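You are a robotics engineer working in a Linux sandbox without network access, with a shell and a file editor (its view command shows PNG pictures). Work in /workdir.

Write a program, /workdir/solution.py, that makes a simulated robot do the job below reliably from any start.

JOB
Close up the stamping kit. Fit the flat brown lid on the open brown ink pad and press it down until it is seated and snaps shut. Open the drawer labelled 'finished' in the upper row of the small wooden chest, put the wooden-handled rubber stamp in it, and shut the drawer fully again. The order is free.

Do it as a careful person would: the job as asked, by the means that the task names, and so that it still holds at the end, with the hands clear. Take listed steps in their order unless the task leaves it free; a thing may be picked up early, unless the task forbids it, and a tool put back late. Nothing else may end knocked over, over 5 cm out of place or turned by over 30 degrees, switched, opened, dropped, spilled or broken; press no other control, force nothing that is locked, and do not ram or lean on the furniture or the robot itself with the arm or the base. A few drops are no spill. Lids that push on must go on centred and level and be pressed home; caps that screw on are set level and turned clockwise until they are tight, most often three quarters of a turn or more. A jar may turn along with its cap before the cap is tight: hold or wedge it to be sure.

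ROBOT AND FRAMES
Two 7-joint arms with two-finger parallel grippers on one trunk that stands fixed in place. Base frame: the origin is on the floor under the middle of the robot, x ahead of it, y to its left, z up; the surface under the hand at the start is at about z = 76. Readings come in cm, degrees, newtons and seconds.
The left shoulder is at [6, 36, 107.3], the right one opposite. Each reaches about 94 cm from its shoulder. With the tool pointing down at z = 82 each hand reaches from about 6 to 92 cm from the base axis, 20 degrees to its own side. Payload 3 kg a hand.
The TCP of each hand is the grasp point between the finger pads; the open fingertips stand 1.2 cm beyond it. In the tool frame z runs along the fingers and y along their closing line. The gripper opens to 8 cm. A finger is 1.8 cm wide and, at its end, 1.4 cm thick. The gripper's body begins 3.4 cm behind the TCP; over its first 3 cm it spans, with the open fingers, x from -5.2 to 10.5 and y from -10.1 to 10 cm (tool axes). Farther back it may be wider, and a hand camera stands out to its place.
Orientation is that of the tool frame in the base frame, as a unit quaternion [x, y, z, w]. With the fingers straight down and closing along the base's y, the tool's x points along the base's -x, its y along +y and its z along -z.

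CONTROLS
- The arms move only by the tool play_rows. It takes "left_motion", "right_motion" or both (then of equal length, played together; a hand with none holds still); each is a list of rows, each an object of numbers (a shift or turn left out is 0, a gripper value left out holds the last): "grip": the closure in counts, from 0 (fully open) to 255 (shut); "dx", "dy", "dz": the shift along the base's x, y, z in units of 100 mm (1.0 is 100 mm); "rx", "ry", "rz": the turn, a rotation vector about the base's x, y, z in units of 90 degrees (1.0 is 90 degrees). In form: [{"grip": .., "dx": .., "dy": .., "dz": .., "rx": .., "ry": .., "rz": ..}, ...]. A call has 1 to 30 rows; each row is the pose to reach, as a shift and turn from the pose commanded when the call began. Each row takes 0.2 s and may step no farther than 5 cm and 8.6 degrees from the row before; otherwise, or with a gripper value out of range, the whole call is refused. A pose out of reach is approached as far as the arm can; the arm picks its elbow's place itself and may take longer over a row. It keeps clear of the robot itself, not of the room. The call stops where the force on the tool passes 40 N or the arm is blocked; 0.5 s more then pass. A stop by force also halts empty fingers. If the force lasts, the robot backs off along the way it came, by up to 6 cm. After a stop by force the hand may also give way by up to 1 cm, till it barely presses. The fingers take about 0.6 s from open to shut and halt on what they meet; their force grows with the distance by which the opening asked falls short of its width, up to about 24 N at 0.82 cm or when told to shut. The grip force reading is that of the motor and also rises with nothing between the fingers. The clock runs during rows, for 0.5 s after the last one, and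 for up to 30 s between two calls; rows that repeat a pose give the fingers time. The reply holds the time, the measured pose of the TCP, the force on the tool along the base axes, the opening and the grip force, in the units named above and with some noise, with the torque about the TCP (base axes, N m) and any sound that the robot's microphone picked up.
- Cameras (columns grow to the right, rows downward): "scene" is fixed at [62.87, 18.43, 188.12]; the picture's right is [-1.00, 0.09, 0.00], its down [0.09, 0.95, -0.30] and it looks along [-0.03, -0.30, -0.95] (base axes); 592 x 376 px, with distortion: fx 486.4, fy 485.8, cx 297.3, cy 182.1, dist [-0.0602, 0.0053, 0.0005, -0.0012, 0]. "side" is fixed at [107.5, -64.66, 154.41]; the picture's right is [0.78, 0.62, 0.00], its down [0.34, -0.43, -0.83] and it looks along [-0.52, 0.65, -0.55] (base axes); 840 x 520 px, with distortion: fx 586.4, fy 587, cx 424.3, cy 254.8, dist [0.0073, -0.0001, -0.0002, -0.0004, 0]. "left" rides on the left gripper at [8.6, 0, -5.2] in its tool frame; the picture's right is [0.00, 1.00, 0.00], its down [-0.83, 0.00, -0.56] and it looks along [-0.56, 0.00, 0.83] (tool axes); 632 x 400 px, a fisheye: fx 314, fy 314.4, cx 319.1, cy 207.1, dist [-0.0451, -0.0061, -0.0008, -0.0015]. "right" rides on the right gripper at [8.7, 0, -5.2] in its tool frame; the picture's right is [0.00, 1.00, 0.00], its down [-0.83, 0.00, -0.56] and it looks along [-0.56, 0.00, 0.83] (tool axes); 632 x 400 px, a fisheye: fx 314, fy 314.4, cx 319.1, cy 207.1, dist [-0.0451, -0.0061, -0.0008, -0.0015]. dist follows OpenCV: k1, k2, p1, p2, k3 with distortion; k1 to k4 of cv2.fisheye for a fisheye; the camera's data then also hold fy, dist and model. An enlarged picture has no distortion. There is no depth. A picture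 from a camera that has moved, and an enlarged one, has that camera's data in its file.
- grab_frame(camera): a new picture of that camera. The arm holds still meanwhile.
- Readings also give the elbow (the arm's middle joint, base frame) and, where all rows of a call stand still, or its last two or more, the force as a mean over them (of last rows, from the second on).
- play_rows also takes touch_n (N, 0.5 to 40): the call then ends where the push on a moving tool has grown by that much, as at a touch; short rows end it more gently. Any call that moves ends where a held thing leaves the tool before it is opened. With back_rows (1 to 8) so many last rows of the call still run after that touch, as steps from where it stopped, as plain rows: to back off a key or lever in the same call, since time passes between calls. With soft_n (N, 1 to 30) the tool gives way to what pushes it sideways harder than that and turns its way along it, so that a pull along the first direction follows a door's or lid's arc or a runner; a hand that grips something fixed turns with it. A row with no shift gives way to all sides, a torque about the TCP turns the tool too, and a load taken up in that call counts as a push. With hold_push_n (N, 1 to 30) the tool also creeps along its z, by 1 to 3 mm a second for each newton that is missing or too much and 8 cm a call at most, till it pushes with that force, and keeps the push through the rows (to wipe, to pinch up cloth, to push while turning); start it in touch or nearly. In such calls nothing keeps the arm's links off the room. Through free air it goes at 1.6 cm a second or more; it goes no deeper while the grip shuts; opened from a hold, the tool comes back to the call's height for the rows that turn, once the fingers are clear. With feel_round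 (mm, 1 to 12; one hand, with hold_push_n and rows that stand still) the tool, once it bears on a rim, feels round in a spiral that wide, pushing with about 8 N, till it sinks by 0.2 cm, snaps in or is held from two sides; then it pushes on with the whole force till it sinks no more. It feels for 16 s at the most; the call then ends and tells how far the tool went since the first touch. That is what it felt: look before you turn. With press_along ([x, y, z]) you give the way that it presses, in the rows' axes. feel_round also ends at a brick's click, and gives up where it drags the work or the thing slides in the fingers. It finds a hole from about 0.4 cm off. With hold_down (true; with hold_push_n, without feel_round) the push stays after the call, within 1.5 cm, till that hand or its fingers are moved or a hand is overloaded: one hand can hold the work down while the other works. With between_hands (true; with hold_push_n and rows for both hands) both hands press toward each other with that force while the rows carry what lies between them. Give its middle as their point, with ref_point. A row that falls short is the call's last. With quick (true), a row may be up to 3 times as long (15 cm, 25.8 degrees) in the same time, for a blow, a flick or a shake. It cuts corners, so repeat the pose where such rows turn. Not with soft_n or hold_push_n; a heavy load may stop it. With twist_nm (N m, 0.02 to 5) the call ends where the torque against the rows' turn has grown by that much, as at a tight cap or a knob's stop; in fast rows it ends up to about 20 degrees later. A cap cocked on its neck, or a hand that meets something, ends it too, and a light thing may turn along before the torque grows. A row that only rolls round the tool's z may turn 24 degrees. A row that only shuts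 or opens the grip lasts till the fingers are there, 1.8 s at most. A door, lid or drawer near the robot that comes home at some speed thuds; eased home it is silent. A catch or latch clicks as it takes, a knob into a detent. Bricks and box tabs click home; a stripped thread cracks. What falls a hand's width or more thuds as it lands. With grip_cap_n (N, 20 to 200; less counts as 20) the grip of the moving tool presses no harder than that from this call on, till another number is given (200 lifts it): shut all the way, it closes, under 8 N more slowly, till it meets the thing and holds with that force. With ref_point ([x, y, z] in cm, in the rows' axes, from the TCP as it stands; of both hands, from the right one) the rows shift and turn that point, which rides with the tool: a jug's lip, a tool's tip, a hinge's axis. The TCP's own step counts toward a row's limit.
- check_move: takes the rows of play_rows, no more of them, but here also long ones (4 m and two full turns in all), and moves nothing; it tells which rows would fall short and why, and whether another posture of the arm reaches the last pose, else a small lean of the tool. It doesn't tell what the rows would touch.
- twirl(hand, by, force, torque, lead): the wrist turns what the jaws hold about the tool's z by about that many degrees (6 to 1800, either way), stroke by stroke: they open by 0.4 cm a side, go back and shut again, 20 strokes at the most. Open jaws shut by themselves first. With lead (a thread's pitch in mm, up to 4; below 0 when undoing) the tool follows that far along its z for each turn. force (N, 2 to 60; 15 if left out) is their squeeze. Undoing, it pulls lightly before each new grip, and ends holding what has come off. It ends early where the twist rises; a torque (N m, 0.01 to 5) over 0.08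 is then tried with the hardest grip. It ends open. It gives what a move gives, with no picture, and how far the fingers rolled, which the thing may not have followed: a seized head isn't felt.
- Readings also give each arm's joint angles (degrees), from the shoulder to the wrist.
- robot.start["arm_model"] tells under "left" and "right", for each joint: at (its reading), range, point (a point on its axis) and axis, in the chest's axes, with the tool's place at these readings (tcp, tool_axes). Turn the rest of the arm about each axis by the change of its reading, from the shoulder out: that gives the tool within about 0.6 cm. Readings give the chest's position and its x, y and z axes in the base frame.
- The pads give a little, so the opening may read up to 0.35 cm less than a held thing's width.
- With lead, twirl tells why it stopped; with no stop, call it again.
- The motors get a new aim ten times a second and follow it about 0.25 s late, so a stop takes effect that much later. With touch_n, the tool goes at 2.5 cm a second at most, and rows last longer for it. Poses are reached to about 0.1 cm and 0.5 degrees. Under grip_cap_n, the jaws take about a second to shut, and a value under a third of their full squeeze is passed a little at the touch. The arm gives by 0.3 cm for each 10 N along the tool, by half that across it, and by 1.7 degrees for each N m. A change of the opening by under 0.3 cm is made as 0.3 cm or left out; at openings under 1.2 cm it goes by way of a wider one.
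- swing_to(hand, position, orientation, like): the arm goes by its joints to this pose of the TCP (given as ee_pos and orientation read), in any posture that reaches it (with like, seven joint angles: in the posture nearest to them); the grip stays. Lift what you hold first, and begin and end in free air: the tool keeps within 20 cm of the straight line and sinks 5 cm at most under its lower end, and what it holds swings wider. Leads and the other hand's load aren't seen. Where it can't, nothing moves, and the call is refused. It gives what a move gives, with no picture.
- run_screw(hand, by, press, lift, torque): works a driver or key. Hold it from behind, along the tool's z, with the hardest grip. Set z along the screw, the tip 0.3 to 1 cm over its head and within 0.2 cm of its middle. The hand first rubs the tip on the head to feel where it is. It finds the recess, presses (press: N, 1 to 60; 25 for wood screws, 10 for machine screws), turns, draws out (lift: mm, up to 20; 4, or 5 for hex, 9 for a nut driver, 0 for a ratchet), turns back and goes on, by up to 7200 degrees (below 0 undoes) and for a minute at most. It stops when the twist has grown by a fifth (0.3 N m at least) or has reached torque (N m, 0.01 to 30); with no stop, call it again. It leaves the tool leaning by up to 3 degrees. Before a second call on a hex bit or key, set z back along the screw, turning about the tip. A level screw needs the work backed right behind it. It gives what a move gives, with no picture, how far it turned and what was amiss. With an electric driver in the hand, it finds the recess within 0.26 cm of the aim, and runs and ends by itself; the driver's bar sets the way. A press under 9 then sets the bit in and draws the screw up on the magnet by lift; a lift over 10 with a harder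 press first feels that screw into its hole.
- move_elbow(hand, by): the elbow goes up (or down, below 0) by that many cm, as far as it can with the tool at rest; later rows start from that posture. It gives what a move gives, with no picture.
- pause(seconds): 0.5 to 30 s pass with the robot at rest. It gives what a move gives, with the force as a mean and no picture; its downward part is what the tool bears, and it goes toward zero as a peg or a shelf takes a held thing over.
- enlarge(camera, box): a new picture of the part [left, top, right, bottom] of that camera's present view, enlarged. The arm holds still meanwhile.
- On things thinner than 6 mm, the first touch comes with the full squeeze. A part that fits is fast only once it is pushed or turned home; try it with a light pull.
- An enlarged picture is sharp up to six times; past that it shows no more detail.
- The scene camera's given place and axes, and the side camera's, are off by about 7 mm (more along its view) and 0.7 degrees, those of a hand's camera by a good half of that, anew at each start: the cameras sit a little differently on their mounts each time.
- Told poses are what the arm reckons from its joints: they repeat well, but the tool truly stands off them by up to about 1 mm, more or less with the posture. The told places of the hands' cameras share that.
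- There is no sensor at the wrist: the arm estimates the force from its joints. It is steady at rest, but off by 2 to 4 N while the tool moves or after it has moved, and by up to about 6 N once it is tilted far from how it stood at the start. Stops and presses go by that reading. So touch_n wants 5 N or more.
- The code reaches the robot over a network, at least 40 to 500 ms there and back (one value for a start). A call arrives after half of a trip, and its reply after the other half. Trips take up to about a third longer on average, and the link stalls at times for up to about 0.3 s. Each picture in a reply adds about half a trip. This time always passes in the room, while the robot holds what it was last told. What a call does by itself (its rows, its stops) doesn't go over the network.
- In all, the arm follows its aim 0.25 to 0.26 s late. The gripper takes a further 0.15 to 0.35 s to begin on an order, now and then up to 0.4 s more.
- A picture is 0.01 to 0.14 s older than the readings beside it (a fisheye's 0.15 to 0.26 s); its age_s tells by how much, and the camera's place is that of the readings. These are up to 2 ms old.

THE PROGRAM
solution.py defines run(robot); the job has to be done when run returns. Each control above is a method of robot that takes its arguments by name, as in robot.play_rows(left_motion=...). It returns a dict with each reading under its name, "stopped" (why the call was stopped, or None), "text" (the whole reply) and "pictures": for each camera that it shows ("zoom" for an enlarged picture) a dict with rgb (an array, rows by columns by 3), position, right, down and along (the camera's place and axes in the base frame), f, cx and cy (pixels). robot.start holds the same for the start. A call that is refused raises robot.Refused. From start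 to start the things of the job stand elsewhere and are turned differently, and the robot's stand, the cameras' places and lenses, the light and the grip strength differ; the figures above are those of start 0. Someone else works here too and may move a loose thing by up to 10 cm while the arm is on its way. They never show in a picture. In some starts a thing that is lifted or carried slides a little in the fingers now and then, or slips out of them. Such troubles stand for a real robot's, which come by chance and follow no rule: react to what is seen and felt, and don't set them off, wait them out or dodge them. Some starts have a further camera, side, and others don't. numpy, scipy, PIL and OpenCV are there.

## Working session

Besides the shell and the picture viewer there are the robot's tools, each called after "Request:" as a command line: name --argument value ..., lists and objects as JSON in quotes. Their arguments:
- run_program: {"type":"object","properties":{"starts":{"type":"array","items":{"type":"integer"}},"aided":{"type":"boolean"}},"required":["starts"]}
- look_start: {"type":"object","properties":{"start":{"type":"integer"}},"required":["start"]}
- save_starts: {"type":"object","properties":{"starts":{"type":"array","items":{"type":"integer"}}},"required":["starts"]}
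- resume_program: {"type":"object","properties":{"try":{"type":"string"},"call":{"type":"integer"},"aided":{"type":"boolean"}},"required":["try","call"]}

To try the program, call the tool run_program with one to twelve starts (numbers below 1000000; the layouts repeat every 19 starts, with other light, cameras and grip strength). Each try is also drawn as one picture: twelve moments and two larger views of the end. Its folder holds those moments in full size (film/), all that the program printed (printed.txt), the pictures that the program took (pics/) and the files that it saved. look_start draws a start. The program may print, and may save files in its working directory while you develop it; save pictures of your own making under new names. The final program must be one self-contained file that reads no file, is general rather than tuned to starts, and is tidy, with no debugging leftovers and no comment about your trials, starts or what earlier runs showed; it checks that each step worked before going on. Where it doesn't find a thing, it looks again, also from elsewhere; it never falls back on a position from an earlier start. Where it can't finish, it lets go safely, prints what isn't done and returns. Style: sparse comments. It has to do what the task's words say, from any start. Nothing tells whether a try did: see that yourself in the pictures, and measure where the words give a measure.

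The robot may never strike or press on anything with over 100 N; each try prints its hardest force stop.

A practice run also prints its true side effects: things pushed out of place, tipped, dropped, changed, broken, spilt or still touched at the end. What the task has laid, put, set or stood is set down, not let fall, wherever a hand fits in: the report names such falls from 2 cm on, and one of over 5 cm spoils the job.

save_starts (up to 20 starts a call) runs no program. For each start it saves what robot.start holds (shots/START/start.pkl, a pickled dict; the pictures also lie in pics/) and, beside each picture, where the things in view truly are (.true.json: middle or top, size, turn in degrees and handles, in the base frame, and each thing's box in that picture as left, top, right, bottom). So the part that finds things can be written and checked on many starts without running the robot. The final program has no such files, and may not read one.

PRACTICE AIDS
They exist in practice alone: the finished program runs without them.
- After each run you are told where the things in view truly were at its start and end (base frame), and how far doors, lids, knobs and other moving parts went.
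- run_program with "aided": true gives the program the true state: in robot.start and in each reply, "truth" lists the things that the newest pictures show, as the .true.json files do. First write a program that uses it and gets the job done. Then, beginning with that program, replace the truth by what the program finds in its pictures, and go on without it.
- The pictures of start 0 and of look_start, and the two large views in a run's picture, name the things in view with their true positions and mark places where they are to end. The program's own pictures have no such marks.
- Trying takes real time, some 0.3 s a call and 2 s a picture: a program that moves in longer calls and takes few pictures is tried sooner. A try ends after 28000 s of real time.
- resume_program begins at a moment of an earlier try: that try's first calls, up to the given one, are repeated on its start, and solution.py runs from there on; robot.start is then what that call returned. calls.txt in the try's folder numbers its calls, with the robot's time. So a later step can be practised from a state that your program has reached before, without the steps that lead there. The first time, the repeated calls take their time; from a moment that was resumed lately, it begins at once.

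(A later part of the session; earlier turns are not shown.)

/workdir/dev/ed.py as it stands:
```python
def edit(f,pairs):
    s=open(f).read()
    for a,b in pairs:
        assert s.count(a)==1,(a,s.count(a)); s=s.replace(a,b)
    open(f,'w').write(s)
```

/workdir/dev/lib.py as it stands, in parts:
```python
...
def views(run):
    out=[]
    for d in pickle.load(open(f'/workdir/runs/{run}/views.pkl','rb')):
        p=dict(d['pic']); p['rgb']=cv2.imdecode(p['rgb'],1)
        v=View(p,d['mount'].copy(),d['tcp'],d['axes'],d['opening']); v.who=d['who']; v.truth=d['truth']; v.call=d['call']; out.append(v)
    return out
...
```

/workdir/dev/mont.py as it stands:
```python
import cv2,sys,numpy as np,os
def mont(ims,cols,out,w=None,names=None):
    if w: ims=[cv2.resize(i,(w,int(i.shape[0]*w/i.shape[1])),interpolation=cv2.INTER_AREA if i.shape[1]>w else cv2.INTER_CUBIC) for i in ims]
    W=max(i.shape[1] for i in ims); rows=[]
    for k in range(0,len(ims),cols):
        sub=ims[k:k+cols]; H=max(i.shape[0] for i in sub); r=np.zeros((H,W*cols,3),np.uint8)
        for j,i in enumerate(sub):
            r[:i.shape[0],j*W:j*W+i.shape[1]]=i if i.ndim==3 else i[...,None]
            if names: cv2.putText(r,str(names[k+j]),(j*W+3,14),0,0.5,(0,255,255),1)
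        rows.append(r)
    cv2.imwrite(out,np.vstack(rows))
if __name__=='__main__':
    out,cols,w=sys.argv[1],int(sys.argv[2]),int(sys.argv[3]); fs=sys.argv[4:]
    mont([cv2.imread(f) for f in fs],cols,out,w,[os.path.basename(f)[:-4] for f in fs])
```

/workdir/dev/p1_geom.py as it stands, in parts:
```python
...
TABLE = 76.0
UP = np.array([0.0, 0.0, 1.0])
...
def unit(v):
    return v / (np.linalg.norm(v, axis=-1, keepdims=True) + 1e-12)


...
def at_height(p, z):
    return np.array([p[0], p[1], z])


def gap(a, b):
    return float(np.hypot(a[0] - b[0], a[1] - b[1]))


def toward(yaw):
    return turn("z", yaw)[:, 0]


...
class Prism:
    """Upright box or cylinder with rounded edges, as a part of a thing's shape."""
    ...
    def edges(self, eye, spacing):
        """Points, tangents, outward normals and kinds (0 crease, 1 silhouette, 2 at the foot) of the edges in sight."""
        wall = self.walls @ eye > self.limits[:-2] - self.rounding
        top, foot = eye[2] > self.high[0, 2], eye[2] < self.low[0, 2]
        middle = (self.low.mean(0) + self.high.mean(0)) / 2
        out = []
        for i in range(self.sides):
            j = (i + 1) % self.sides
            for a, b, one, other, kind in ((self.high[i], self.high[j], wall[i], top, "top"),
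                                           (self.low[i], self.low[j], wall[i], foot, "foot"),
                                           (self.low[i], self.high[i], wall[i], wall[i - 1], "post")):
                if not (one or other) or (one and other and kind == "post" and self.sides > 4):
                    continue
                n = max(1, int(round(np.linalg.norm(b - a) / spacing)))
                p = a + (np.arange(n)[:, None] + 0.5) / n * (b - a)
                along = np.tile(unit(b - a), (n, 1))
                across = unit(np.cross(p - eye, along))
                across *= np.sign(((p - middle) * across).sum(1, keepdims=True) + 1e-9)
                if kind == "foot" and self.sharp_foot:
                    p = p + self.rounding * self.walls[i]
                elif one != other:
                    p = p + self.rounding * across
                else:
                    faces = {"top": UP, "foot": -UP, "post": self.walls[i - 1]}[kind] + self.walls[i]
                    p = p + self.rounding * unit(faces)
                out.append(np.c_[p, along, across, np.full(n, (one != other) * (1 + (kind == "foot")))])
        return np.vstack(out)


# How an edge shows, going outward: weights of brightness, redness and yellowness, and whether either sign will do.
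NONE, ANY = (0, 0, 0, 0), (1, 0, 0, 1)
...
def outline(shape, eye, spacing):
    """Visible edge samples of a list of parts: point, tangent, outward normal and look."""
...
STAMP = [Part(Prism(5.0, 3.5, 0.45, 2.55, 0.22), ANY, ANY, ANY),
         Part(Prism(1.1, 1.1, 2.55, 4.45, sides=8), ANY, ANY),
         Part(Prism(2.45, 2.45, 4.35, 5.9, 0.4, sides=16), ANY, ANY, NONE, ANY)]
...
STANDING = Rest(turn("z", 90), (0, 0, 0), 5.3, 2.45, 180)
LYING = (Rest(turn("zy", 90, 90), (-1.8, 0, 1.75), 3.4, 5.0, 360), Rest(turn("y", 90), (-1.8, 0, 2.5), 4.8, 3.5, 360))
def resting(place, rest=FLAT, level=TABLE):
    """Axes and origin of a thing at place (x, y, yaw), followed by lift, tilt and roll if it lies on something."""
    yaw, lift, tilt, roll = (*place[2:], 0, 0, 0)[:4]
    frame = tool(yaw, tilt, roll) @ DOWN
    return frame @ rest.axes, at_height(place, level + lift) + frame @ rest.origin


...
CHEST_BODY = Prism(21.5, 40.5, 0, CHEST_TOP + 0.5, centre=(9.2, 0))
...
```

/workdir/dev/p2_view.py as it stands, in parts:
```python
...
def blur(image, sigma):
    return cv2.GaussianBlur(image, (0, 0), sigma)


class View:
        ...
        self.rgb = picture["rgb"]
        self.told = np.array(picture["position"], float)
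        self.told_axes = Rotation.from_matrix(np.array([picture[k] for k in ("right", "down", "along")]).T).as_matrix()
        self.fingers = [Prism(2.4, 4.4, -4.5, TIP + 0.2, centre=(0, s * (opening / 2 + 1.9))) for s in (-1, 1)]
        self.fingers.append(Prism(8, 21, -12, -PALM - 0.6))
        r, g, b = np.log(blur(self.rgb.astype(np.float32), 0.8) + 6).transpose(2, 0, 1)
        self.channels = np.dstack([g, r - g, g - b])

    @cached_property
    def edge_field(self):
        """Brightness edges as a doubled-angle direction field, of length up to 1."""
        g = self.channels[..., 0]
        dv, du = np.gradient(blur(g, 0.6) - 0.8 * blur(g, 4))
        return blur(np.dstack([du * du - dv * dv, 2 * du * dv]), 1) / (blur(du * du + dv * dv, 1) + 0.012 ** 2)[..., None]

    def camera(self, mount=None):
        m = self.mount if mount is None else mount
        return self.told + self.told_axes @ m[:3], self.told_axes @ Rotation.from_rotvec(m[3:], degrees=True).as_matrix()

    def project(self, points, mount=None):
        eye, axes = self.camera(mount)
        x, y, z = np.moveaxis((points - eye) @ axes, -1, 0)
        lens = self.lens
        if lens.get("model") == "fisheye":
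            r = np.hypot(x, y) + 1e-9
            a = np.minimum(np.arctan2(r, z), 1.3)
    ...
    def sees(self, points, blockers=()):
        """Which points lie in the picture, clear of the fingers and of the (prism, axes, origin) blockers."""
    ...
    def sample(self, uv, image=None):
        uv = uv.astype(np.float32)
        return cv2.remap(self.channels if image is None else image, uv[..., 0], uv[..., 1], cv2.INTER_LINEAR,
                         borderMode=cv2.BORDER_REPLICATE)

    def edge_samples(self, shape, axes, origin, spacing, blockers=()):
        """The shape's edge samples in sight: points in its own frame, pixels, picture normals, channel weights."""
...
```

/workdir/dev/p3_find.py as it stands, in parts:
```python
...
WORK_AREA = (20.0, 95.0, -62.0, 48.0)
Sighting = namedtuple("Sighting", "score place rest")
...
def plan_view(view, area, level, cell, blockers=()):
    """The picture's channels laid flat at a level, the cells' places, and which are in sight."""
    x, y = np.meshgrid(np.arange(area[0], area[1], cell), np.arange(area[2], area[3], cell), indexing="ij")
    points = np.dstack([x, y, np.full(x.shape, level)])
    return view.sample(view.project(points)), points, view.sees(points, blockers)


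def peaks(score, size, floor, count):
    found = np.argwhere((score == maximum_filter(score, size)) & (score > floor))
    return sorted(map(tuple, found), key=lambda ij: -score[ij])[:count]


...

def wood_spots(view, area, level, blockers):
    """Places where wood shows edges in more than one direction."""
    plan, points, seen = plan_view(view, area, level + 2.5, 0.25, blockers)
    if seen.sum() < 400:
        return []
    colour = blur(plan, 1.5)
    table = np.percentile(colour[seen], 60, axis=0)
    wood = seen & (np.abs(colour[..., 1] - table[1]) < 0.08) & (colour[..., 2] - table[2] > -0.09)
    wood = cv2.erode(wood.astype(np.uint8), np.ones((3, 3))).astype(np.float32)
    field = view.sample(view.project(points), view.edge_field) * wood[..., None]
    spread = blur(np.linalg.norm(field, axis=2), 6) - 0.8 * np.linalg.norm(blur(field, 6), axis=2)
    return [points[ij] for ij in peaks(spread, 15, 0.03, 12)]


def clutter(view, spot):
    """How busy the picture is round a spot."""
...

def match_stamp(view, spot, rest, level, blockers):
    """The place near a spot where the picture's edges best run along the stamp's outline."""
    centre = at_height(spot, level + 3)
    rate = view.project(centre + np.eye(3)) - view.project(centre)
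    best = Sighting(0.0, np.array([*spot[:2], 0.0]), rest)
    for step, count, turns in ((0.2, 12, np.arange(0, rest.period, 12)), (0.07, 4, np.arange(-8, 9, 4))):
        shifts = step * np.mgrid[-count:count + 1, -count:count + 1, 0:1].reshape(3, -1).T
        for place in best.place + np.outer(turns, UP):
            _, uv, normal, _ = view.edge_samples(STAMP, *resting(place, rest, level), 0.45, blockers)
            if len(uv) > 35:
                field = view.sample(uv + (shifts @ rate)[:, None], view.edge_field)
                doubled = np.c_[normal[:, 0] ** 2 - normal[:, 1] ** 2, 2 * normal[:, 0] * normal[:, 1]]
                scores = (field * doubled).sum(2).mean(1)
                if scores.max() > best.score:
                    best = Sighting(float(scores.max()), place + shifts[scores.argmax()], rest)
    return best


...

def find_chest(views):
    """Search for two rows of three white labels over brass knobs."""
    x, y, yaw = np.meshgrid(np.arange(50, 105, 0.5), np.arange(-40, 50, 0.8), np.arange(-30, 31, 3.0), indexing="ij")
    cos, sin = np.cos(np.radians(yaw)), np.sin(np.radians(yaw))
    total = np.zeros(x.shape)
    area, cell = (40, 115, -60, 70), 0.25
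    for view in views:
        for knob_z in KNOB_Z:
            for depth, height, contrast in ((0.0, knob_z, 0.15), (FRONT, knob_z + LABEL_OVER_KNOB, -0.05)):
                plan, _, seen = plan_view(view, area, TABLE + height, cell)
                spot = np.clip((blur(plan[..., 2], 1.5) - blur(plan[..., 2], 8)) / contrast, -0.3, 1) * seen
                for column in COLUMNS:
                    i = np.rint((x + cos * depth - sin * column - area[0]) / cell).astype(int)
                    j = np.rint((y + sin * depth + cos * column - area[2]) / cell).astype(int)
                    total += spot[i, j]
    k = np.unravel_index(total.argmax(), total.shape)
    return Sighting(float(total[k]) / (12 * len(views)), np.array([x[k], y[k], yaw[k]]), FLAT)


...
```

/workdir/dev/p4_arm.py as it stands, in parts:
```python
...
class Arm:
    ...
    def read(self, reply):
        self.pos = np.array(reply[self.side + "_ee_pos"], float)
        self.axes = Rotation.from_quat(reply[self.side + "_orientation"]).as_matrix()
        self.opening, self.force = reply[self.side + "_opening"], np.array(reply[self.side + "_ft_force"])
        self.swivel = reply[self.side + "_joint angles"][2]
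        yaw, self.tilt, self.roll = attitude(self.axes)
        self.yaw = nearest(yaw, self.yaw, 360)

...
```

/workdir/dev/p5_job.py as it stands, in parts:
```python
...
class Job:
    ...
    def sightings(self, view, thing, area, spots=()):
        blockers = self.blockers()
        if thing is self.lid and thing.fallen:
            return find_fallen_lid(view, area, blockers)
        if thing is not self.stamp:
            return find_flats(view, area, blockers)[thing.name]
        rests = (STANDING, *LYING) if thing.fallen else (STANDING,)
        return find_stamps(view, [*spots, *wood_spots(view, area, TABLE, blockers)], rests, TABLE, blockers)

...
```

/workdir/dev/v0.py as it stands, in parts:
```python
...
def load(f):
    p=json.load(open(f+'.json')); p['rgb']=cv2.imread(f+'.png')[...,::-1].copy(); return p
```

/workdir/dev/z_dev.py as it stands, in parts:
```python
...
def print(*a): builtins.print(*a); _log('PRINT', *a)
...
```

```bash
cd /workdir/dev; cat > t19.py <<'E'
from lib import *
def show(v): 
    im=v.rgb[...,::-1]; return np.clip(im*(220/np.percentile(im,98)),0,255).astype(np.uint8)
ims=[]
for run,idx in (('011_start1',(23,24)),('011_start13',(13,14)),('011_start15',(13,14)),('011_start5',(15,16)),('011_start9',(23,24))):
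    V=views(run); L=open(f'/workdir/runs/{run}/log.txt').read().splitlines()
    for i in idx:
        v=V[i]; k=[j for j,l in enumerate(L) if l.endswith(f'view {i}') and 'grab' in l][0]
        print(run,i,v.who,v.tcp,v.truth['rubber stamp']['centre'],L[k+1][30:150])
        ims.append(cv2.resize(show(v),None,fx=.85,fy=.85,interpolation=cv2.INTER_AREA))
cv2.imwrite('/workdir/tmp/a.png',np.vstack([np.hstack(ims[i:i+2]) for i in range(0,10,2)]))
print(v.truth['rubber stamp'])
E
python3 t19.py
```

```text
011_start1 23 inspect<pick [66.94 -3.59 87.36] [68.2, -4.2, 77.7] fit 0.81[ 67.05  -3.74 336.  ]w5.0 0.44[ 67.59  -3.91 164.  ]w2.45 0.32[ 77.52  -1.02 348.  ]w3.5 2.2s
011_start1 24 pick<_run [67.12 -3.71 82.24] [68.2, -4.2, 77.7] fit 0.78[ 67.02  -3.68 336.  ]w5.0 0.35[72.34 -3.65  0.  ]w3.5 0.31[ 77.64   7.8  348.  ]w5.0 1.5s
011_start13 13 inspect<pick [58.26  1.5  89.33] [62.9, -7.0, 77.9] fit 0.53[ 63.37  -5.91 256.  ]w5.0 0.41[58.71  3.69  0.  ]w3.5 0.26[ 57.4    7.89 180.  ]w5.0 2.5s
011_start13 14 inspect<pick [63.36 -5.82 87.29] [62.9, -7.0, 77.9] fit 0.66[ 63.26  -5.88 256.  ]w5.0 0.58[ 68.12 -17.62 260.  ]w3.5 0.42[ 48.06   1.24 176.  ]w3.5 0.38[ 64.94  -7.18 276.
011_start15 13 inspect<pick [ 50.31 -10.62  89.4 ] [50.4, -11.2, 79.7] fit 0.27[ 50.66 -11.16 168.  ]w2.45 0.24[ 51.93  -7.06 336.  ]w3.5 0.24[65.08 -8.96 96.  ]w5.0 2.2s
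011_start15 14 overlook<search [ 52.34 -10.47 104.02] [50.4, -11.2, 79.7] arch 0.35[88.5 -8.9 12. ]w3.5 0.27[ 75.25 -58.65 304.  ]w5.0 0.25[ 49.95 -10.8  168.  ]w2.45 4.2s
011_start5 15 pick<_run [53.11 -1.07 82.23] [54.4, -1.2, 77.7] fit 0.63[53.29 -0.98 -4.  ]w5.0 0.61[53.23 -1.12  0.  ]w5.0 0.60[ 52.93  -1.01 356.  ]w5.0 2.3s
011_start5 16 inspect<pick [48.41 -5.63 87.31] [44.4, 0.9, 78.9] fit 0.58[ 44.32   1.05 108.  ]w2.45 0.35[ 39.81  -8.7  252.  ]w3.5 0.22[61.88 -5.28  0.  ]w2.45 2.7s
011_start9 23 pick<_run [52.65  8.53 82.19] [51.6, 9.0, 77.7] fit 0.74[ 52.59   8.56 160.  ]w5.0 0.66[ 52.64   8.56 160.  ]w5.0 0.39[ 46.    -5.32 268.  ]w5.0 2.1s
011_start9 24 inspect<pick [54.48 -1.87 87.37] [60.4, -11.9, 77.7] fit 0.52[ 47.11  -9.97 272.  ]w5.0 0.32[66.62  0.72  0.  ]w2.45 0.28[ 51.17 -14.09 260.  ]w3.5 0.23[58.57 12.27  0.  ]w3
{'name': 'rubber stamp', 'centre': [60.4, -11.9, 77.7], 'size': [5.0, 3.5, 5.9], 'yaw': -110.0, 'tilt': 90, 'foot_top_z': [76.0, 79.5], 'handles': [[62.6, -12.6, 77.7]]}
```

View /workdir/tmp/a.png

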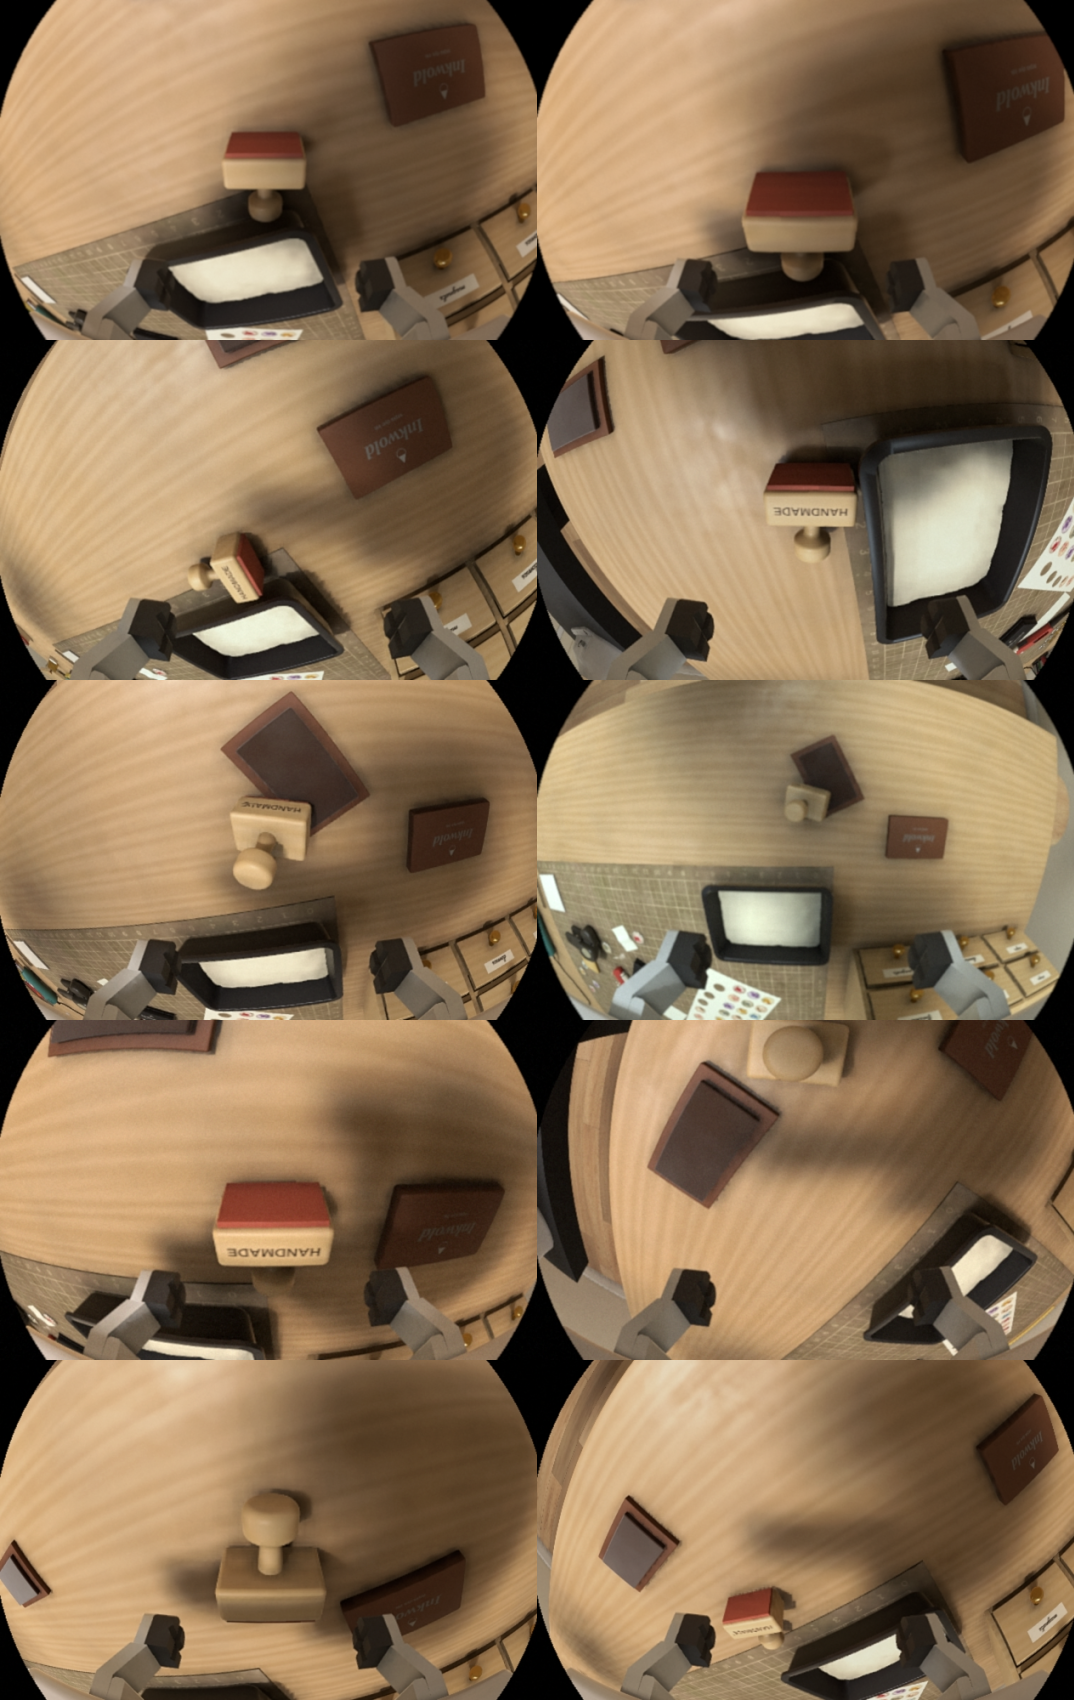

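```bash
cd /workdir/dev; cat > ds.py <<'E'
from lib import *
def stamp_pose(t):
    c=np.array(t['centre']); z=unit(np.array(t['handles'][0])-c)
    if t['tilt']<3: z=UP
    x=toward(t['yaw']); 
    if t['tilt']>60 and t['foot_top_z'][1]-t['foot_top_z'][0]>4.6: x=UP.copy()
    x=unit(x-z*(x@z)); return np.c_[x,np.cross(z,x),z], c-2.95*z
def dataset(pats=('009*','011*')):
    out=[]
    for run in sorted(sum([glob.glob('/workdir/runs/'+p) for p in pats],[])):
        run=run.split('/')[-1]; V=views(run)
        ch=[v.truth['finished drawer'] for v in V if 'finished drawer' in v.truth][0]['centre']
        chest=np.array([ch[0]-8.1,ch[1]+12.8,0.]); L=open(f'/workdir/runs/{run}/log.txt').read().splitlines()
        for i,v in enumerate(V):
            t=v.truth.get('rubber stamp')
            if v.lens.get('model')!='fisheye' or not t or v.who.startswith(('line_up','calib','view_chest','stamp_in')): continue
            o=max(0,ch[0]-v.truth.get('finished drawer',{'centre':ch})['centre'][0])
            bl=[(p,*resting(chest)) for p in (CHEST_BODY,Prism(o+2,12,9.5,19.5,centre=(-o/2,-12.8)))]
            c=np.array(t['centre']); vis=c[2]<81 and v.sees(c[None],bl)[0]
            out.append((run,i,v,t,bl,vis))
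    return out
E
cat > t20.py <<'E'
from ds import *
D=dataset(('008*','009*','011*')); rows={}
def ref(v):
    c=v.channels[::4,::4].reshape(-1,3); c=c[c[:,0]>3.5]
    H,a,b=np.histogram2d(c[:,1],c[:,2],bins=(np.arange(-.2,.8,.01),np.arange(-.2,1.,.01))); i,j=np.unravel_index(blur(H,1.5).argmax(),H.shape)
    return np.array([0,a[i]+.005,b[j]+.005])
for run,i,v,t,bl,vis in D:
    r=ref(v)
    def add(n,P):
        P=np.array(P,float); ok=v.sees(P,bl)
        if ok.any(): rows.setdefault(n,[]).extend(v.sample(v.project(P[ok])[None])[0]-r)
    tb=v.truth.get('dye ink pad')
    if tb:
        A,o=resting([*tb['centre'][:2],tb['yaw']]); add('felt',[o+A@(0,0,1.3)]); 
        if v.mount.any(): add('rim',[o+A@p for p in((4.3,0,.7),(-4.3,0,.7),(0,2.7,.7),(0,-2.7,.7))])
    k=bl[0][2]
    add('table',[k+(-20,y,0) for y in (-45,-25,5,10)]); add('mat',[k+(-8,y,0) for y in (-45,-50)]); add('powder',[k+(-4.5,-32.7,2)])
    add('lid',[k+(-17,-11.5,1.1)+d for d in np.array([(2,2,0),(-2,-2,0)])] if run[:3]!='011' else np.zeros((0,3)))
    if vis and v.mount.any():
        A,o=stamp_pose(t); eye=(v.camera()[0]-o)@A
        add('head',[o+A@(0,0,5.3)])
        for n,p,nm in (('side',(0,1.75,1.5),(0,1,0)),('side',(0,-1.75,1.5),(0,-1,0)),('side',(2.5,0,1.5),(1,0,0)),('side',(-2.5,0,1.5),(-1,0,0)),('top',(1.9,0,2.55),(0,0,1)),('top',(-1.9,0,2.55),(0,0,1)),('rubber',(0,0,0),(0,0,-1))):
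            if unit(eye-p)@nm>.35: add(n,[o+A@p])
for n,a in rows.items():
    a=np.array(a); print(n,len(a),'g',np.percentile(a[:,0],[5,50,95]),'red',np.percentile(a[:,1],[3,10,50,90,97]),'yel',np.percentile(a[:,2],[3,10,50,90,97]))
E
python3 t20.py
```

```text
felt 269 g [3.63 4.21 4.74] red [-0.15 -0.07  0.03  0.13  0.23] yel [-0.37 -0.23 -0.16 -0.06  0.04]
table 884 g [4.23 4.93 5.18] red [-0.04 -0.02  0.01  0.05  0.17] yel [-0.16 -0.04  0.01  0.05  0.09]
mat 419 g [4.15 4.79 4.99] red [-0.15 -0.09 -0.05 -0.04 -0.03] yel [-0.24 -0.1  -0.04 -0.01 -0.  ]
powder 153 g [4.79 5.3  5.51] red [-0.19 -0.19 -0.16 -0.14 -0.13] yel [-0.2  -0.19 -0.16 -0.14 -0.13]
lid 457 g [3.63 4.38 4.93] red [-0.01  0.    0.18  0.24  0.26] yel [-0.18 -0.1   0.01  0.07  0.12]
rim 774 g [3.53 4.3  4.7 ] red [-0.1  -0.04  0.15  0.22  0.25] yel [-0.23 -0.19 -0.06  0.03  0.13]
head 143 g [4.21 4.79 5.28] red [-0.07 -0.05 -0.01  0.05  0.14] yel [-0.05 -0.03  0.01  0.11  0.26]
side 140 g [3.66 4.49 5.22] red [-0.07 -0.04  0.07  0.13  0.15] yel [-0.04 -0.02  0.11  0.22  0.25]
top 248 g [4.21 4.71 5.21] red [-0.06 -0.04 -0.02  0.06  0.16] yel [-0.07 -0.05  0.    0.13  0.28]
rubber 18 g [3.33 3.94 4.11] red [0.49 0.52 0.54 0.59 0.65] yel [-0.02 -0.01  0.02  0.16  0.22]
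```

```bash
cd /workdir/dev; cp p3_find.py old_p3b.txt; python3 - <<'E'
from ed import edit
edit('p2_view.py',[('''    def camera(self, mount=None):''','''    @cached_property
    def stamp_colour(self):
        """How far each pixel has the hue of wood, judged by the table's, or of red rubber, from 0 to 1."""
        hues = self.channels[self.channels[..., 0] > 3.5][:, 1:]
        count, *bins = np.histogram2d(*hues.T, bins=np.arange(-0.2, 1.0, 0.01))
        table = [b[k] for b, k in zip(bins, np.unravel_index(blur(count, 1.5).argmax(), count.shape))]
        red, yellow = (self.channels[..., 1:] - table).transpose(2, 0, 1)
        return np.float32(np.clip(np.maximum(yellow - np.maximum(red, 0) + 0.14, red - 0.33) / 0.07, 0, 1))

    def camera(self, mount=None):''')])
edit('p3_find.py',[
('''                field = view.sample(uv + (shifts @ rate)[:, None], view.edge_field)
                doubled = np.c_[normal[:, 0] ** 2 - normal[:, 1] ** 2, 2 * normal[:, 0] * normal[:, 1]]
                scores = (field * doubled).sum(2).mean(1)
''','''                scores = outline_match(view, uv + (shifts @ rate)[:, None], normal)
'''),
('''def match_stamp(''','''def outline_match(view, uv, normal):
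    """For each row of pixels, how well edges run across these normals with the stamp's colours inside them."""
    doubled = np.c_[normal[:, 0] ** 2 - normal[:, 1] ** 2, 2 * normal[:, 0] * normal[:, 1]]
    along = (view.sample(uv, view.edge_field) * doubled).sum(2)
    inside = view.sample(uv - 3 * normal, view.stamp_colour)
    return ((along + 0.5) * inside - 0.5).mean(1)


def match_stamp('''),
])
E
cat > t21.py <<'E'
from ds import *
import lib
from multiprocessing import Pool
cv2.setNumThreads(1)
D=dataset(('009_start10[0-3]','009_start110','011*'))
def job(k):
    run,i,v,t,bl,vis=D[k]; out=[]
    for spot in wood_spots(v,WORK_AREA,TABLE,bl):
        c=clutter(v,at_height(spot,TABLE+1.5))
        for r,rest in enumerate((STANDING,*LYING)):
            s=match_stamp(v,spot,rest,TABLE,bl); A,o=resting(s.place,rest); A2,o2=stamp_pose(t)
            ok=np.linalg.norm(o+A[:,2]*2.95-t['centre'])<(1.2 if v.mount.any() else 2.5) and A[:,2]@A2[:,2]>.9
            out.append((s.score,c,ok,gap(s.place,t['centre']),r,*s.place))
    return np.array(out).reshape(-1,8)
if __name__=='__main__':
    with Pool(os.cpu_count()) as p: R=p.map(job,range(len(D)))
    pickle.dump(([(d[0],d[1],d[2].who,d[3],d[5],d[2].told) for d in D],R),open('/workdir/tmp/r21.pkl','wb'))
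E
nproc; time python3 t21.py; cat > t22.py <<'E'
import pickle,numpy as np,sys
np.set_printoptions(precision=2,suppress=True,linewidth=170)
M,R=pickle.load(open('/workdir/tmp/r21.pkl','rb'))
for w in (0,.25,.5):
    T=[];F=[];lost=0
    for (run,i,who,t,vis,eye),r in zip(M,R):
        s=r[:,0]-w*r[:,1]; tr=s[r[:,2]>0].max(initial=-1); far=s[r[:,3]>4].max(initial=0); wrong=s[r[:,2]==0].max(initial=0)
        d=np.linalg.norm(eye-t['centre'])
        if vis and d<50:
            T.append(tr); lost+=tr<wrong
            if w==float(sys.argv[1]) and (tr<wrong+.03 or tr<.33): print(run,i,who[:12],'d%.0f'%d,t['tilt'],'true %.2f wrong %.2f far %.2f'%(tr,wrong,far))
        F.append(far)
    print(w,'true',np.percentile(T,[5,15,25,50]),'false',np.percentile(F,[50,90,97,100]),'lost',lost,len(T))
E
python3 t22.py 0.25
```

```text
2
0 true [-1.   -1.    0.4   0.64] false [0.47 0.59 0.66 0.71] lost 31 88
009_start110 17 inspect<pick d16 84 true 0.26 wrong 0.68 far 0.23
009_start110 20 inspect<pick d17 84 true -1.00 wrong 0.70 far 0.43
009_start110 26 inspect<pick d17 85 true -1.00 wrong 0.70 far 0.42
009_start110 29 inspect<pick d17 85 true -1.00 wrong 0.71 far 0.44
009_start110 32 inspect<pick d17 85 true -1.00 wrong 0.72 far 0.41
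009_start110 35 inspect<pick d17 86 true -1.00 wrong 0.68 far 0.43
009_start110 38 inspect<pick d17 87 true -1.00 wrong 0.73 far 0.42
011_start1 17 inspect<pick d18 0 true 0.19 wrong 0.33 far 0.33
011_start1 18 pick<bring_n d13 0 true -1.00 wrong 0.37 far 0.37
011_start1 21 inspect<pick d24 90 true 0.28 wrong 0.39 far 0.39
011_start1 22 inspect<pick d24 90 true 0.35 wrong 0.60 far 0.60
011_start1 24 pick<_run d14 90 true -1.00 wrong 0.35 far 0.35
011_start13 15 pick<_run d14 91 true -1.00 wrong 0.38 far 0.38
011_start15 13 inspect<pick d17 20 true 0.32 wrong 0.46 far 0.46
011_start15 14 overlook<sea d32 20 true 0.32 wrong 0.44 far 0.44
011_start5 18 pick<_run d14 0 true 0.55 wrong 0.56 far 0.56
011_start5 22 pick<_run d14 0 true 0.55 wrong 0.57 far 0.57
011_start5 26 pick<_run d14 0 true 0.53 wrong 0.58 far 0.58
011_start5 29 overlook<sea d42 0 true 0.38 wrong 0.40 far 0.40
011_start5 32 pick<_run d14 0 true 0.50 wrong 0.53 far 0.53
011_start9 1 overlook<sur d48 0 true 0.36 wrong 0.35 far 0.27
011_start9 18 inspect<pick d19 0 true -1.00 wrong 0.30 far 0.25
011_start9 20 pick<_run d14 0 true -1.00 wrong 0.31 far 0.31
011_start9 24 inspect<pick d25 90 true -1.00 wrong 0.32 far 0.32
011_start9 25 inspect<pick d23 90 true 0.34 wrong 0.56 far 0.56
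011_start9 26 inspect<pick d39 90 true -1.00 wrong 0.42 far 0.42
011_start9 27 inspect<pick d40 90 true -1.00 wrong 0.41 far 0.41
011_start9 28 inspect<pick d25 90 true -1.00 wrong 0.50 far 0.50
011_start9 29 inspect<pick d23 90 true -1.00 wrong 0.56 far 0.56
011_start9 30 pick<_run d20 90 true -1.00 wrong 0.14 far 0.14
011_start9 31 inspect<pick d36 90 true -1.00 wrong 0.37 far 0.37
0.25 true [-1.   -1.    0.32  0.58] false [0.37 0.47 0.56 0.61] lost 30 88
0.5 true [-1.   -1.    0.24  0.52] false [0.29 0.39 0.5  0.55] lost 30 88
real	7m29.425s
user	14m40.851s
sys	0m2.888s
```

```bash
cd /workdir/dev; cat > t23.py <<'E'
from ds import *
M,R=pickle.load(open('/workdir/tmp/r21.pkl','rb')); ims=[]
for run,i in (('011_start1',22),('011_start5',18),('011_start9',25),('011_start9',28),('011_start15',13),('011_start1',18),('011_start9',26),('011_start13',15)):
    v=views(run)[i]; r=[r for m,r in zip(M,R) if m[0]==run and m[1]==i][0]; r=r[np.argsort(-(r[:,0]-.25*r[:,1]))]
    im=np.clip(v.rgb[...,::-1]*(220/np.percentile(v.rgb,98)),0,255).astype(np.uint8); im=(im*(.45+.55*v.stamp_colour[...,None])).astype(np.uint8)
    for row,col in zip(r[:2],((0,255,0),(255,0,0))):
        _,uv,n,_=v.edge_samples(STAMP,*resting(row[5:],(STANDING,*LYING)[int(row[4])]),.25)
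        for p in uv: cv2.circle(im,tuple(int(a) for a in p),1,col,-1)
    print(run,i,r[0],len(r)//3); ims.append(im)
cv2.imwrite('/workdir/tmp/a.png',np.vstack([np.hstack(ims[i:i+2]) for i in range(0,8,2)]))
E
python3 t23.py
```

```text
011_start1 22 [  0.69   0.35   0.    34.73   2.    36.     8.8  192.  ] 12
011_start5 18 [  0.59   0.13   0.    13.6    1.    30.81   1.49 196.  ] 10
011_start9 25 [  0.66   0.42   0.    28.83   2.    32.45  -4.85 180.  ] 12
011_start9 28 [  0.6    0.41   0.    29.68   2.    31.8   -3.95 180.  ] 11
011_start15 13 [ 0.62  0.63  0.   22.82  2.   72.41 -5.19  0.  ] 12
011_start1 18 [  0.53   0.62   0.    38.36   1.    73.45 -53.35 240.  ] 10
011_start9 26 [ 0.54  0.52  0.   43.53  2.   30.35 19.6  72.  ] 12
011_start13 15 [  0.43   0.22   0.    12.41   2.    65.45 -19.15 180.  ] 6
```

View /workdir/tmp/a.png

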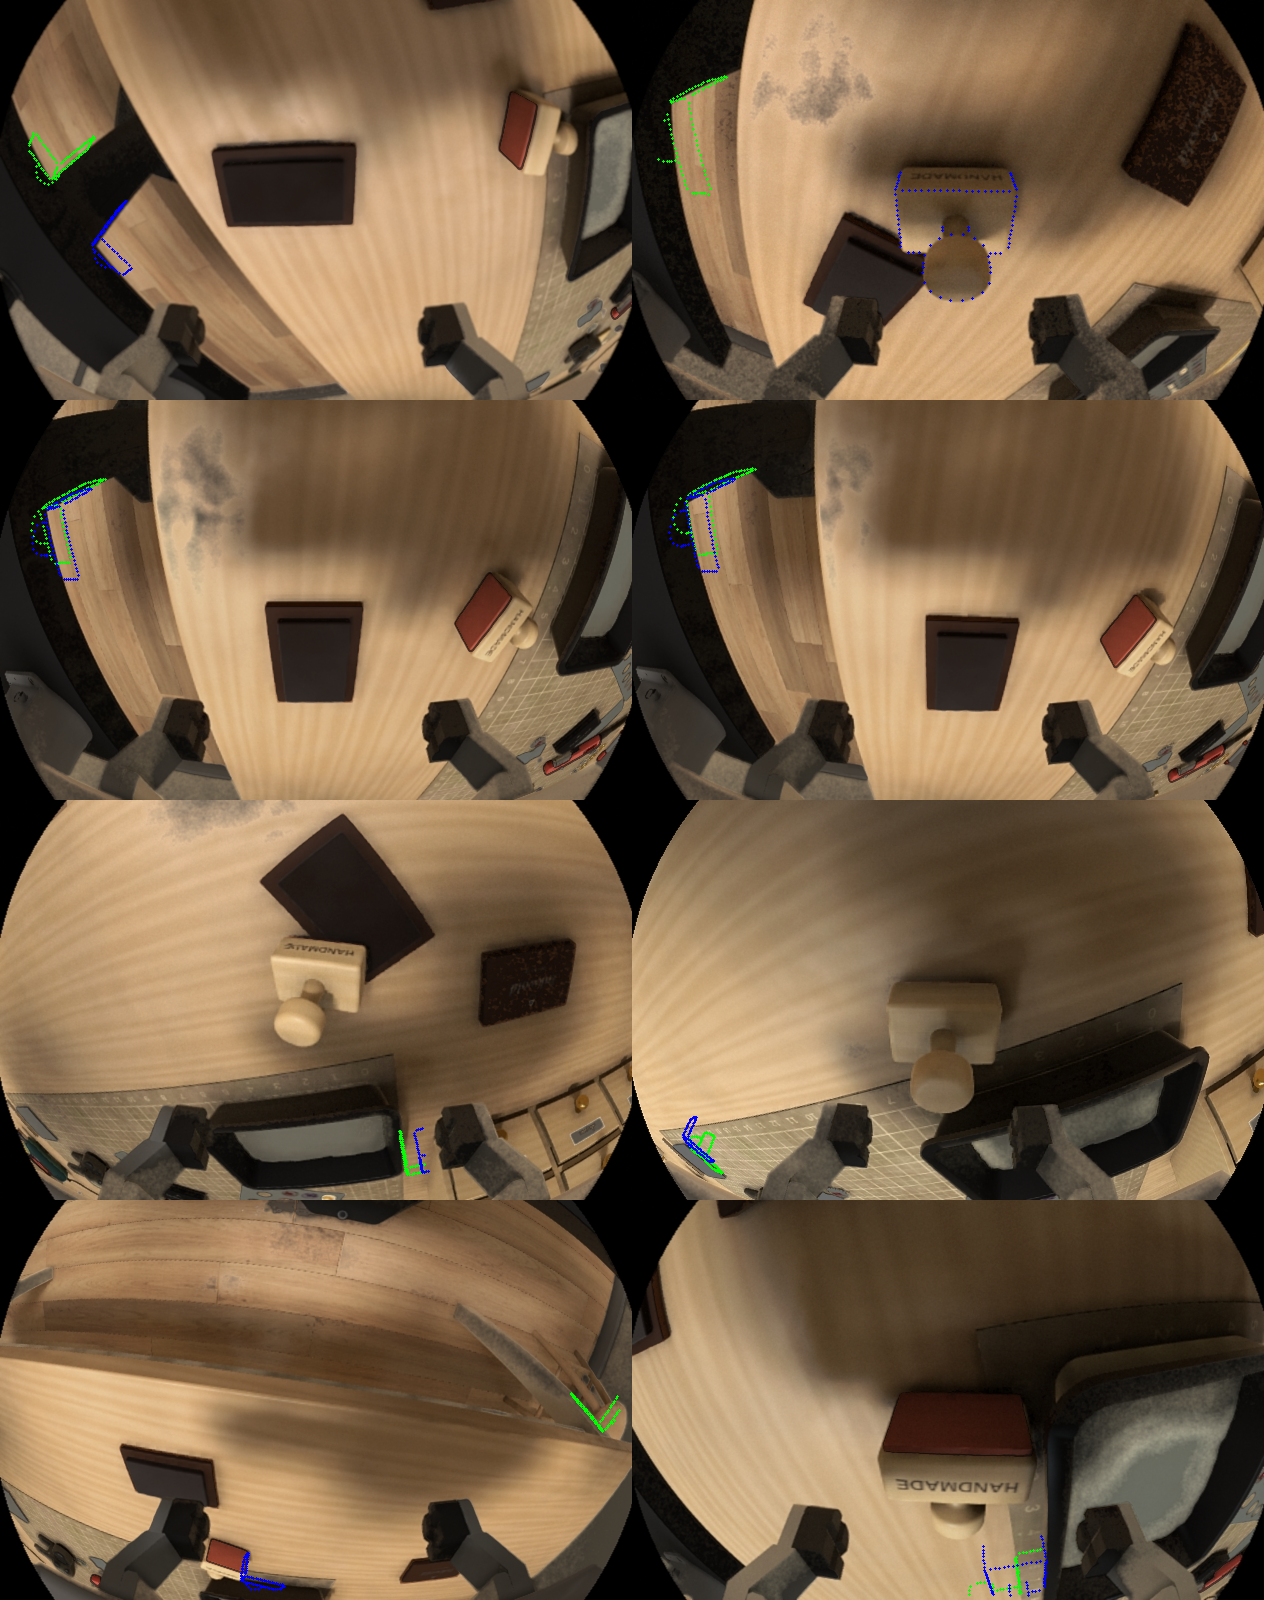

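```bash
cd /workdir/dev; cp p1_geom.py old_p1b.txt; python3 - <<'E'
from ed import edit
s=open('p1_geom.py').read()
a=s.index("        wall = self.walls @ eye"); b=s.index("# How an edge shows")
s=s[:a]+'''        n = self.sides
        starts = np.vstack([self.high, self.low, self.low])
        runs = np.vstack([np.roll(self.high, -1, 0), np.roll(self.low, -1, 0), self.high]) - starts
        is_foot, is_post = np.arange(3 * n) // n == 1, np.arange(3 * n) // n == 2
        faces = np.tile(np.arange(n), 3), np.r_[np.full(n, n), np.full(n, n + 1), np.roll(np.arange(n), 1)]
        facing = self.normals @ eye > self.limits - self.rounding * (np.arange(n + 2) <= n + (not self.sharp_foot))
        silhouette = facing[faces[0]] != facing[faces[1]]
        shown = silhouette | (facing[faces[0]] & ~(is_post & (n > 4)))
        count = shown * np.maximum(1, np.rint(np.linalg.norm(runs, axis=1) / spacing).astype(int))
        k = np.repeat(np.arange(3 * n), count)
        share = (np.cumsum(count)[k] - np.arange(len(k)) - 0.5) / count[k]
        points, along = starts[k] + share[:, None] * runs[k], unit(runs[k])
        across = unit(np.cross(points - eye, along))
        across *= np.sign(((points - (self.low + self.high).mean(0) / 2) * across).sum(1, keepdims=True) + 1e-9)
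        one, other = (self.normals[f[k]] for f in faces)
        bulge = np.where((is_foot & self.sharp_foot)[k, None], one, np.where(silhouette[k, None], across, unit(one + other)))
        return np.c_[points + self.rounding * bulge, along, across, (silhouette * (1 + is_foot))[k]]


'''+s[b:]
open('p1_geom.py','w').write(s)
s=open('p3_find.py').read()
a=s.index("def wood_spots("); b=s.index("def find_chest(")
s=s[:a]+'''def wood_spots(view, area, blockers):
    """Places, seen steeply enough, where wood shows edges in more than one direction."""
    _, points, seen = plan_view(view, area, TABLE + 2.5, 0.25, blockers)
    uv = view.project(points)
    wood = cv2.erode(seen * view.sample(uv, view.stamp_colour), np.ones((3, 3)))
    field = view.sample(uv, view.edge_field) * wood[..., None]
    spread = blur(np.linalg.norm(field, axis=2), 6) - 0.8 * np.linalg.norm(blur(field, 6), axis=2)
    return [points[ij] for ij in peaks(spread * (unit(view.told - points)[..., 2] > 0.45), 11, 0.03, 20)]


def clutter(view, spot):
    """How busy the picture is round a spot."""
    a = np.radians(np.arange(0, 360, 6))
    ring = np.vstack([spot + r * np.c_[np.cos(a), np.sin(a), 0 * a] for r in (5, 6, 7)])
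    ring = ring[view.sees(ring)]
    if len(ring) < 30:
        return 1.0
    return float(np.median(np.linalg.norm(view.sample(view.project(ring)[None], view.edge_field), axis=2)))


def stamp_scores(view, pose, blockers, shifts=np.zeros((1, 2))):
    """How well the stamp's block and handle show at this pose, for each shift in the picture."""
    points, uv, normal, _ = view.edge_samples(STAMP, *pose, 0.4, blockers)
    if len(uv) < 45:
        return np.zeros(len(shifts))
    weight = 1 / np.exp(-np.square(uv[:, None] - uv).sum(2) / 16).sum(1)
    uv = uv + shifts[:, None]
    doubled = np.c_[normal[:, 0] ** 2 - normal[:, 1] ** 2, 2 * normal[:, 0] * normal[:, 1]]
    agree = (view.sample(uv, view.edge_field) * doubled).sum(2)
    agree = (agree + 0.5) * view.sample(uv - 3 * normal, view.stamp_colour) - 0.5
    on_handle = weight * (points[:, 2] > 2.6)
    block, handle = (agree @ w / (w.sum() + 0.03 * weight.sum()) for w in (weight - on_handle, on_handle))
    return (block + handle + np.minimum(block, handle)) / 3


def match_stamp(view, spot, rest, level, blockers):
    """The place near a spot where the stamp, resting this way, shows best."""
    centre = at_height(spot, level + 3)
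    rate = view.project(centre + np.eye(3)) - view.project(centre)
    best = Sighting(0.0, np.array([*spot[:2], 0.0]), rest)
    for step, count, turns in ((0.2, 12, np.arange(0, rest.period, 12)), (0.07, 4, np.arange(-8, 9, 4))):
        shifts = step * np.mgrid[-count:count + 1, -count:count + 1, 0:1].reshape(3, -1).T
        for place in best.place + np.outer(turns, UP):
            scores = stamp_scores(view, resting(place, rest, level), blockers, shifts @ rate)
            if scores.max() > best.score:
                best = Sighting(float(scores.max()), place + shifts[scores.argmax()], rest)
    return best


def find_stamps(view, spots, rests, blockers):
    found = []
    for spot in spots:
        penalty = 0.25 * clutter(view, at_height(spot, TABLE + 1.5))
        if penalty < 0.16:
            best = max((match_stamp(view, spot, rest, TABLE, blockers) for rest in rests), key=lambda s: s.score)
            found.append(best._replace(score=best.score - penalty))
    return sorted((s for s in found if s.score > 0.15), key=lambda s: -s.score)


'''+s[b:]
open('p3_find.py','w').write(s)
edit('p5_job.py',[("*wood_spots(view, area, TABLE, blockers)], rests, TABLE, blockers)","*wood_spots(view, area, blockers)], rests, blockers)")])
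edit('t21.py',[("wood_spots(v,WORK_AREA,TABLE,bl)","wood_spots(v,WORK_AREA,bl)"),("(1.2 if","(1.6 if"),("'009_start10[0-3]','009_start110','011*'","'009_start10[0-3]','011*'")])
E
cat > t24.py <<'E'
from lib import *
import time
G={}; exec(open('old_p1b.txt').read(),G); rng=np.random.default_rng(0); worst=0
for n in ('STAMP','PAD','HELD_LID'):
    for k in range(200):
        eye=rng.normal(0,12,3)
        try: a=G['outline'](G[n],eye,.3)
        except ValueError: continue
        b=outline(globals()[n],eye,.3)
        if a.shape!=b.shape: print(n,eye,a.shape,b.shape); continue
        if len(a): worst=max(worst,np.abs(a[:,None]-b).max(2).min(1).max())
print(worst)
v=views('011_start9')[24]; t=time.time(); sp=wood_spots(v,WORK_AREA,[]); print(len(sp),time.time()-t); t=time.time(); print([(round(s.score,2),s.place) for s in find_stamps(v,sp,(STANDING,*LYING),[])],time.time()-t)
E
python3 t24.py
```

```text
0
10 0.09466671943664551
[(0.32, array([ 58.55, -10.15, 336.  ])), (0.24, array([36.1, -8.4, 72. ])), (0.23, array([ 37.65, -18.95, 276.  ])), (0.23, array([73.45, 11.3 , 24.  ])), (0.23, array([63. ,  0.7,  0. ]))] 1.716592788696289
```

```bash
cd /workdir/dev; time python3 t21.py; python3 t22.py 0.25
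```

```text
0 true [-1.    0.4   0.52  0.61] false [0.37 0.44 0.49 0.6 ] lost 9 77
011_start1 22 inspect<pick d24 90 true -1.00 wrong 0.50 far 0.50
011_start1 23 inspect<pick d18 90 true -1.00 wrong 0.29 far 0.28
011_start1 24 pick<_run d14 90 true -1.00 wrong 0.26 far 0.26
011_start13 15 pick<_run d14 91 true -1.00 wrong 0.23 far 0.23
011_start15 14 overlook<sea d32 20 true 0.33 wrong 0.26 far 0.26
011_start5 15 pick<_run d14 90 true -1.00 wrong 0.31 far 0.28
011_start5 27 inspect<pick d25 0 true 0.31 wrong 0.31 far 0.23
011_start5 29 overlook<sea d42 0 true 0.29 wrong 0.22 far 0.22
011_start9 14 pick<_run d14 0 true -1.00 wrong 0.28 far 0.23
011_start9 24 inspect<pick d25 90 true 0.30 wrong 0.32 far 0.24
011_start9 27 inspect<pick d40 90 true -1.00 wrong 0.25 far 0.25
011_start9 30 pick<_run d20 90 true 0.28 wrong 0.31 far 0.31
0.25 true [-1.    0.33  0.43  0.56] false [0.26 0.33 0.39 0.5 ] lost 9 77
0.5 true [-1.    0.23  0.33  0.52] false [0.16 0.26 0.32 0.4 ] lost 11 77
real	5m11.310s
user	10m11.340s
sys	0m2.582s
```

```bash
cd /workdir/dev; cat > t25.py <<'E'
from ds import *
M,R=pickle.load(open('/workdir/tmp/r21.pkl','rb')); ims=[]
for run,i in (('011_start1',22),('011_start1',23),('011_start1',24),('011_start13',15),('011_start5',15),('011_start9',14),('011_start9',24),('011_start5',27)):
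    v=views(run)[i]; t=v.truth['rubber stamp']; A,o=stamp_pose(t); c=o+A[:,2]*(1.8 if t['tilt']>60 else 0)
    rest=STANDING if t['tilt']<60 else LYING[int(t['foot_top_z'][1]-t['foot_top_z'][0]>4.6)]
    s=match_stamp(v,c,rest,TABLE,[]); sp=wood_spots(v,WORK_AREA,[])
    print(run,i,round(s.score,2),s.place,c,'spots',len(sp),sorted((p[:2]-c[:2] for p in sp),key=lambda d:abs(d).max())[:2],'n',len(v.edge_samples(STAMP,*resting(s.place,rest),.4)[0]))
    r=[r for m,r in zip(M,R) if m[0]==run and m[1]==i][0]; r=r[np.argsort(-(r[:,0]-.25*r[:,1]))]
    im=np.clip(v.rgb[...,::-1]*(220/np.percentile(v.rgb,98)),0,255).astype(np.uint8)
    for pose,col in ((resting(s.place,rest),(0,255,0)),(resting(r[0][5:],(STANDING,*LYING)[int(r[0][4])]),(255,0,0))):
        for p in v.edge_samples(STAMP,*pose,.4)[1]: cv2.circle(im,tuple(int(a) for a in p),1,col,-1)
    ims.append(im)
cv2.imwrite('/workdir/tmp/a.png',cv2.resize(np.vstack([np.hstack(ims[i:i+2]) for i in range(0,8,2)]),None,fx=.85,fy=.85,interpolation=cv2.INTER_AREA))
E
python3 t25.py
```

```text
011_start1 22 0.64 [ 67.21  -3.75 336.  ] [67.14 -3.75 77.7 ] spots 14 [array([3.86, 1.25]), array([  7.86, -15.  ])] n 63
011_start1 23 0.78 [ 67.14  -3.75 336.  ] [67.14 -3.75 77.7 ] spots 9 [array([ 3.11, -0.25]), array([8.86, 3.5 ])] n 48
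011_start1 24 0.26 [ 66.14  -3.35 300.  ] [67.14 -3.75 77.7 ] spots 4 [array([3.11, 0.75]), array([-1.39,  8.25])] n 66
011_start13 15 0.25 [63.21 -5.22 84.  ] [63.15 -5.88 77.95] spots 7 [array([ 0.85, -2.87]), array([2.35, 2.88])] n 69
011_start5 15 0.24 [ 51.85  -1.15 324.  ] [53.25 -1.15 77.7 ] spots 7 [array([ 1. , -1.6]), array([1. , 1.9])] n 67
011_start9 14 0.73 [ 57.87   6.47 140.  ] [58.    6.4  75.95] spots 6 [array([ 3.  , -2.15]), array([ 8.  , -4.15])] n 61
011_start9 24 0.55 [ 59.36 -11.55 340.  ] [ 59.3  -11.55  77.7 ] spots 10 [array([0.45, 2.8 ]), array([ 6.2, -2.7])] n 61
011_start5 27 0.0 [44.4  0.9  0. ] [44.4   0.9  75.95] spots 16 [array([0.35, 2.6 ]), array([-3.15,  0.85])] n 36
```

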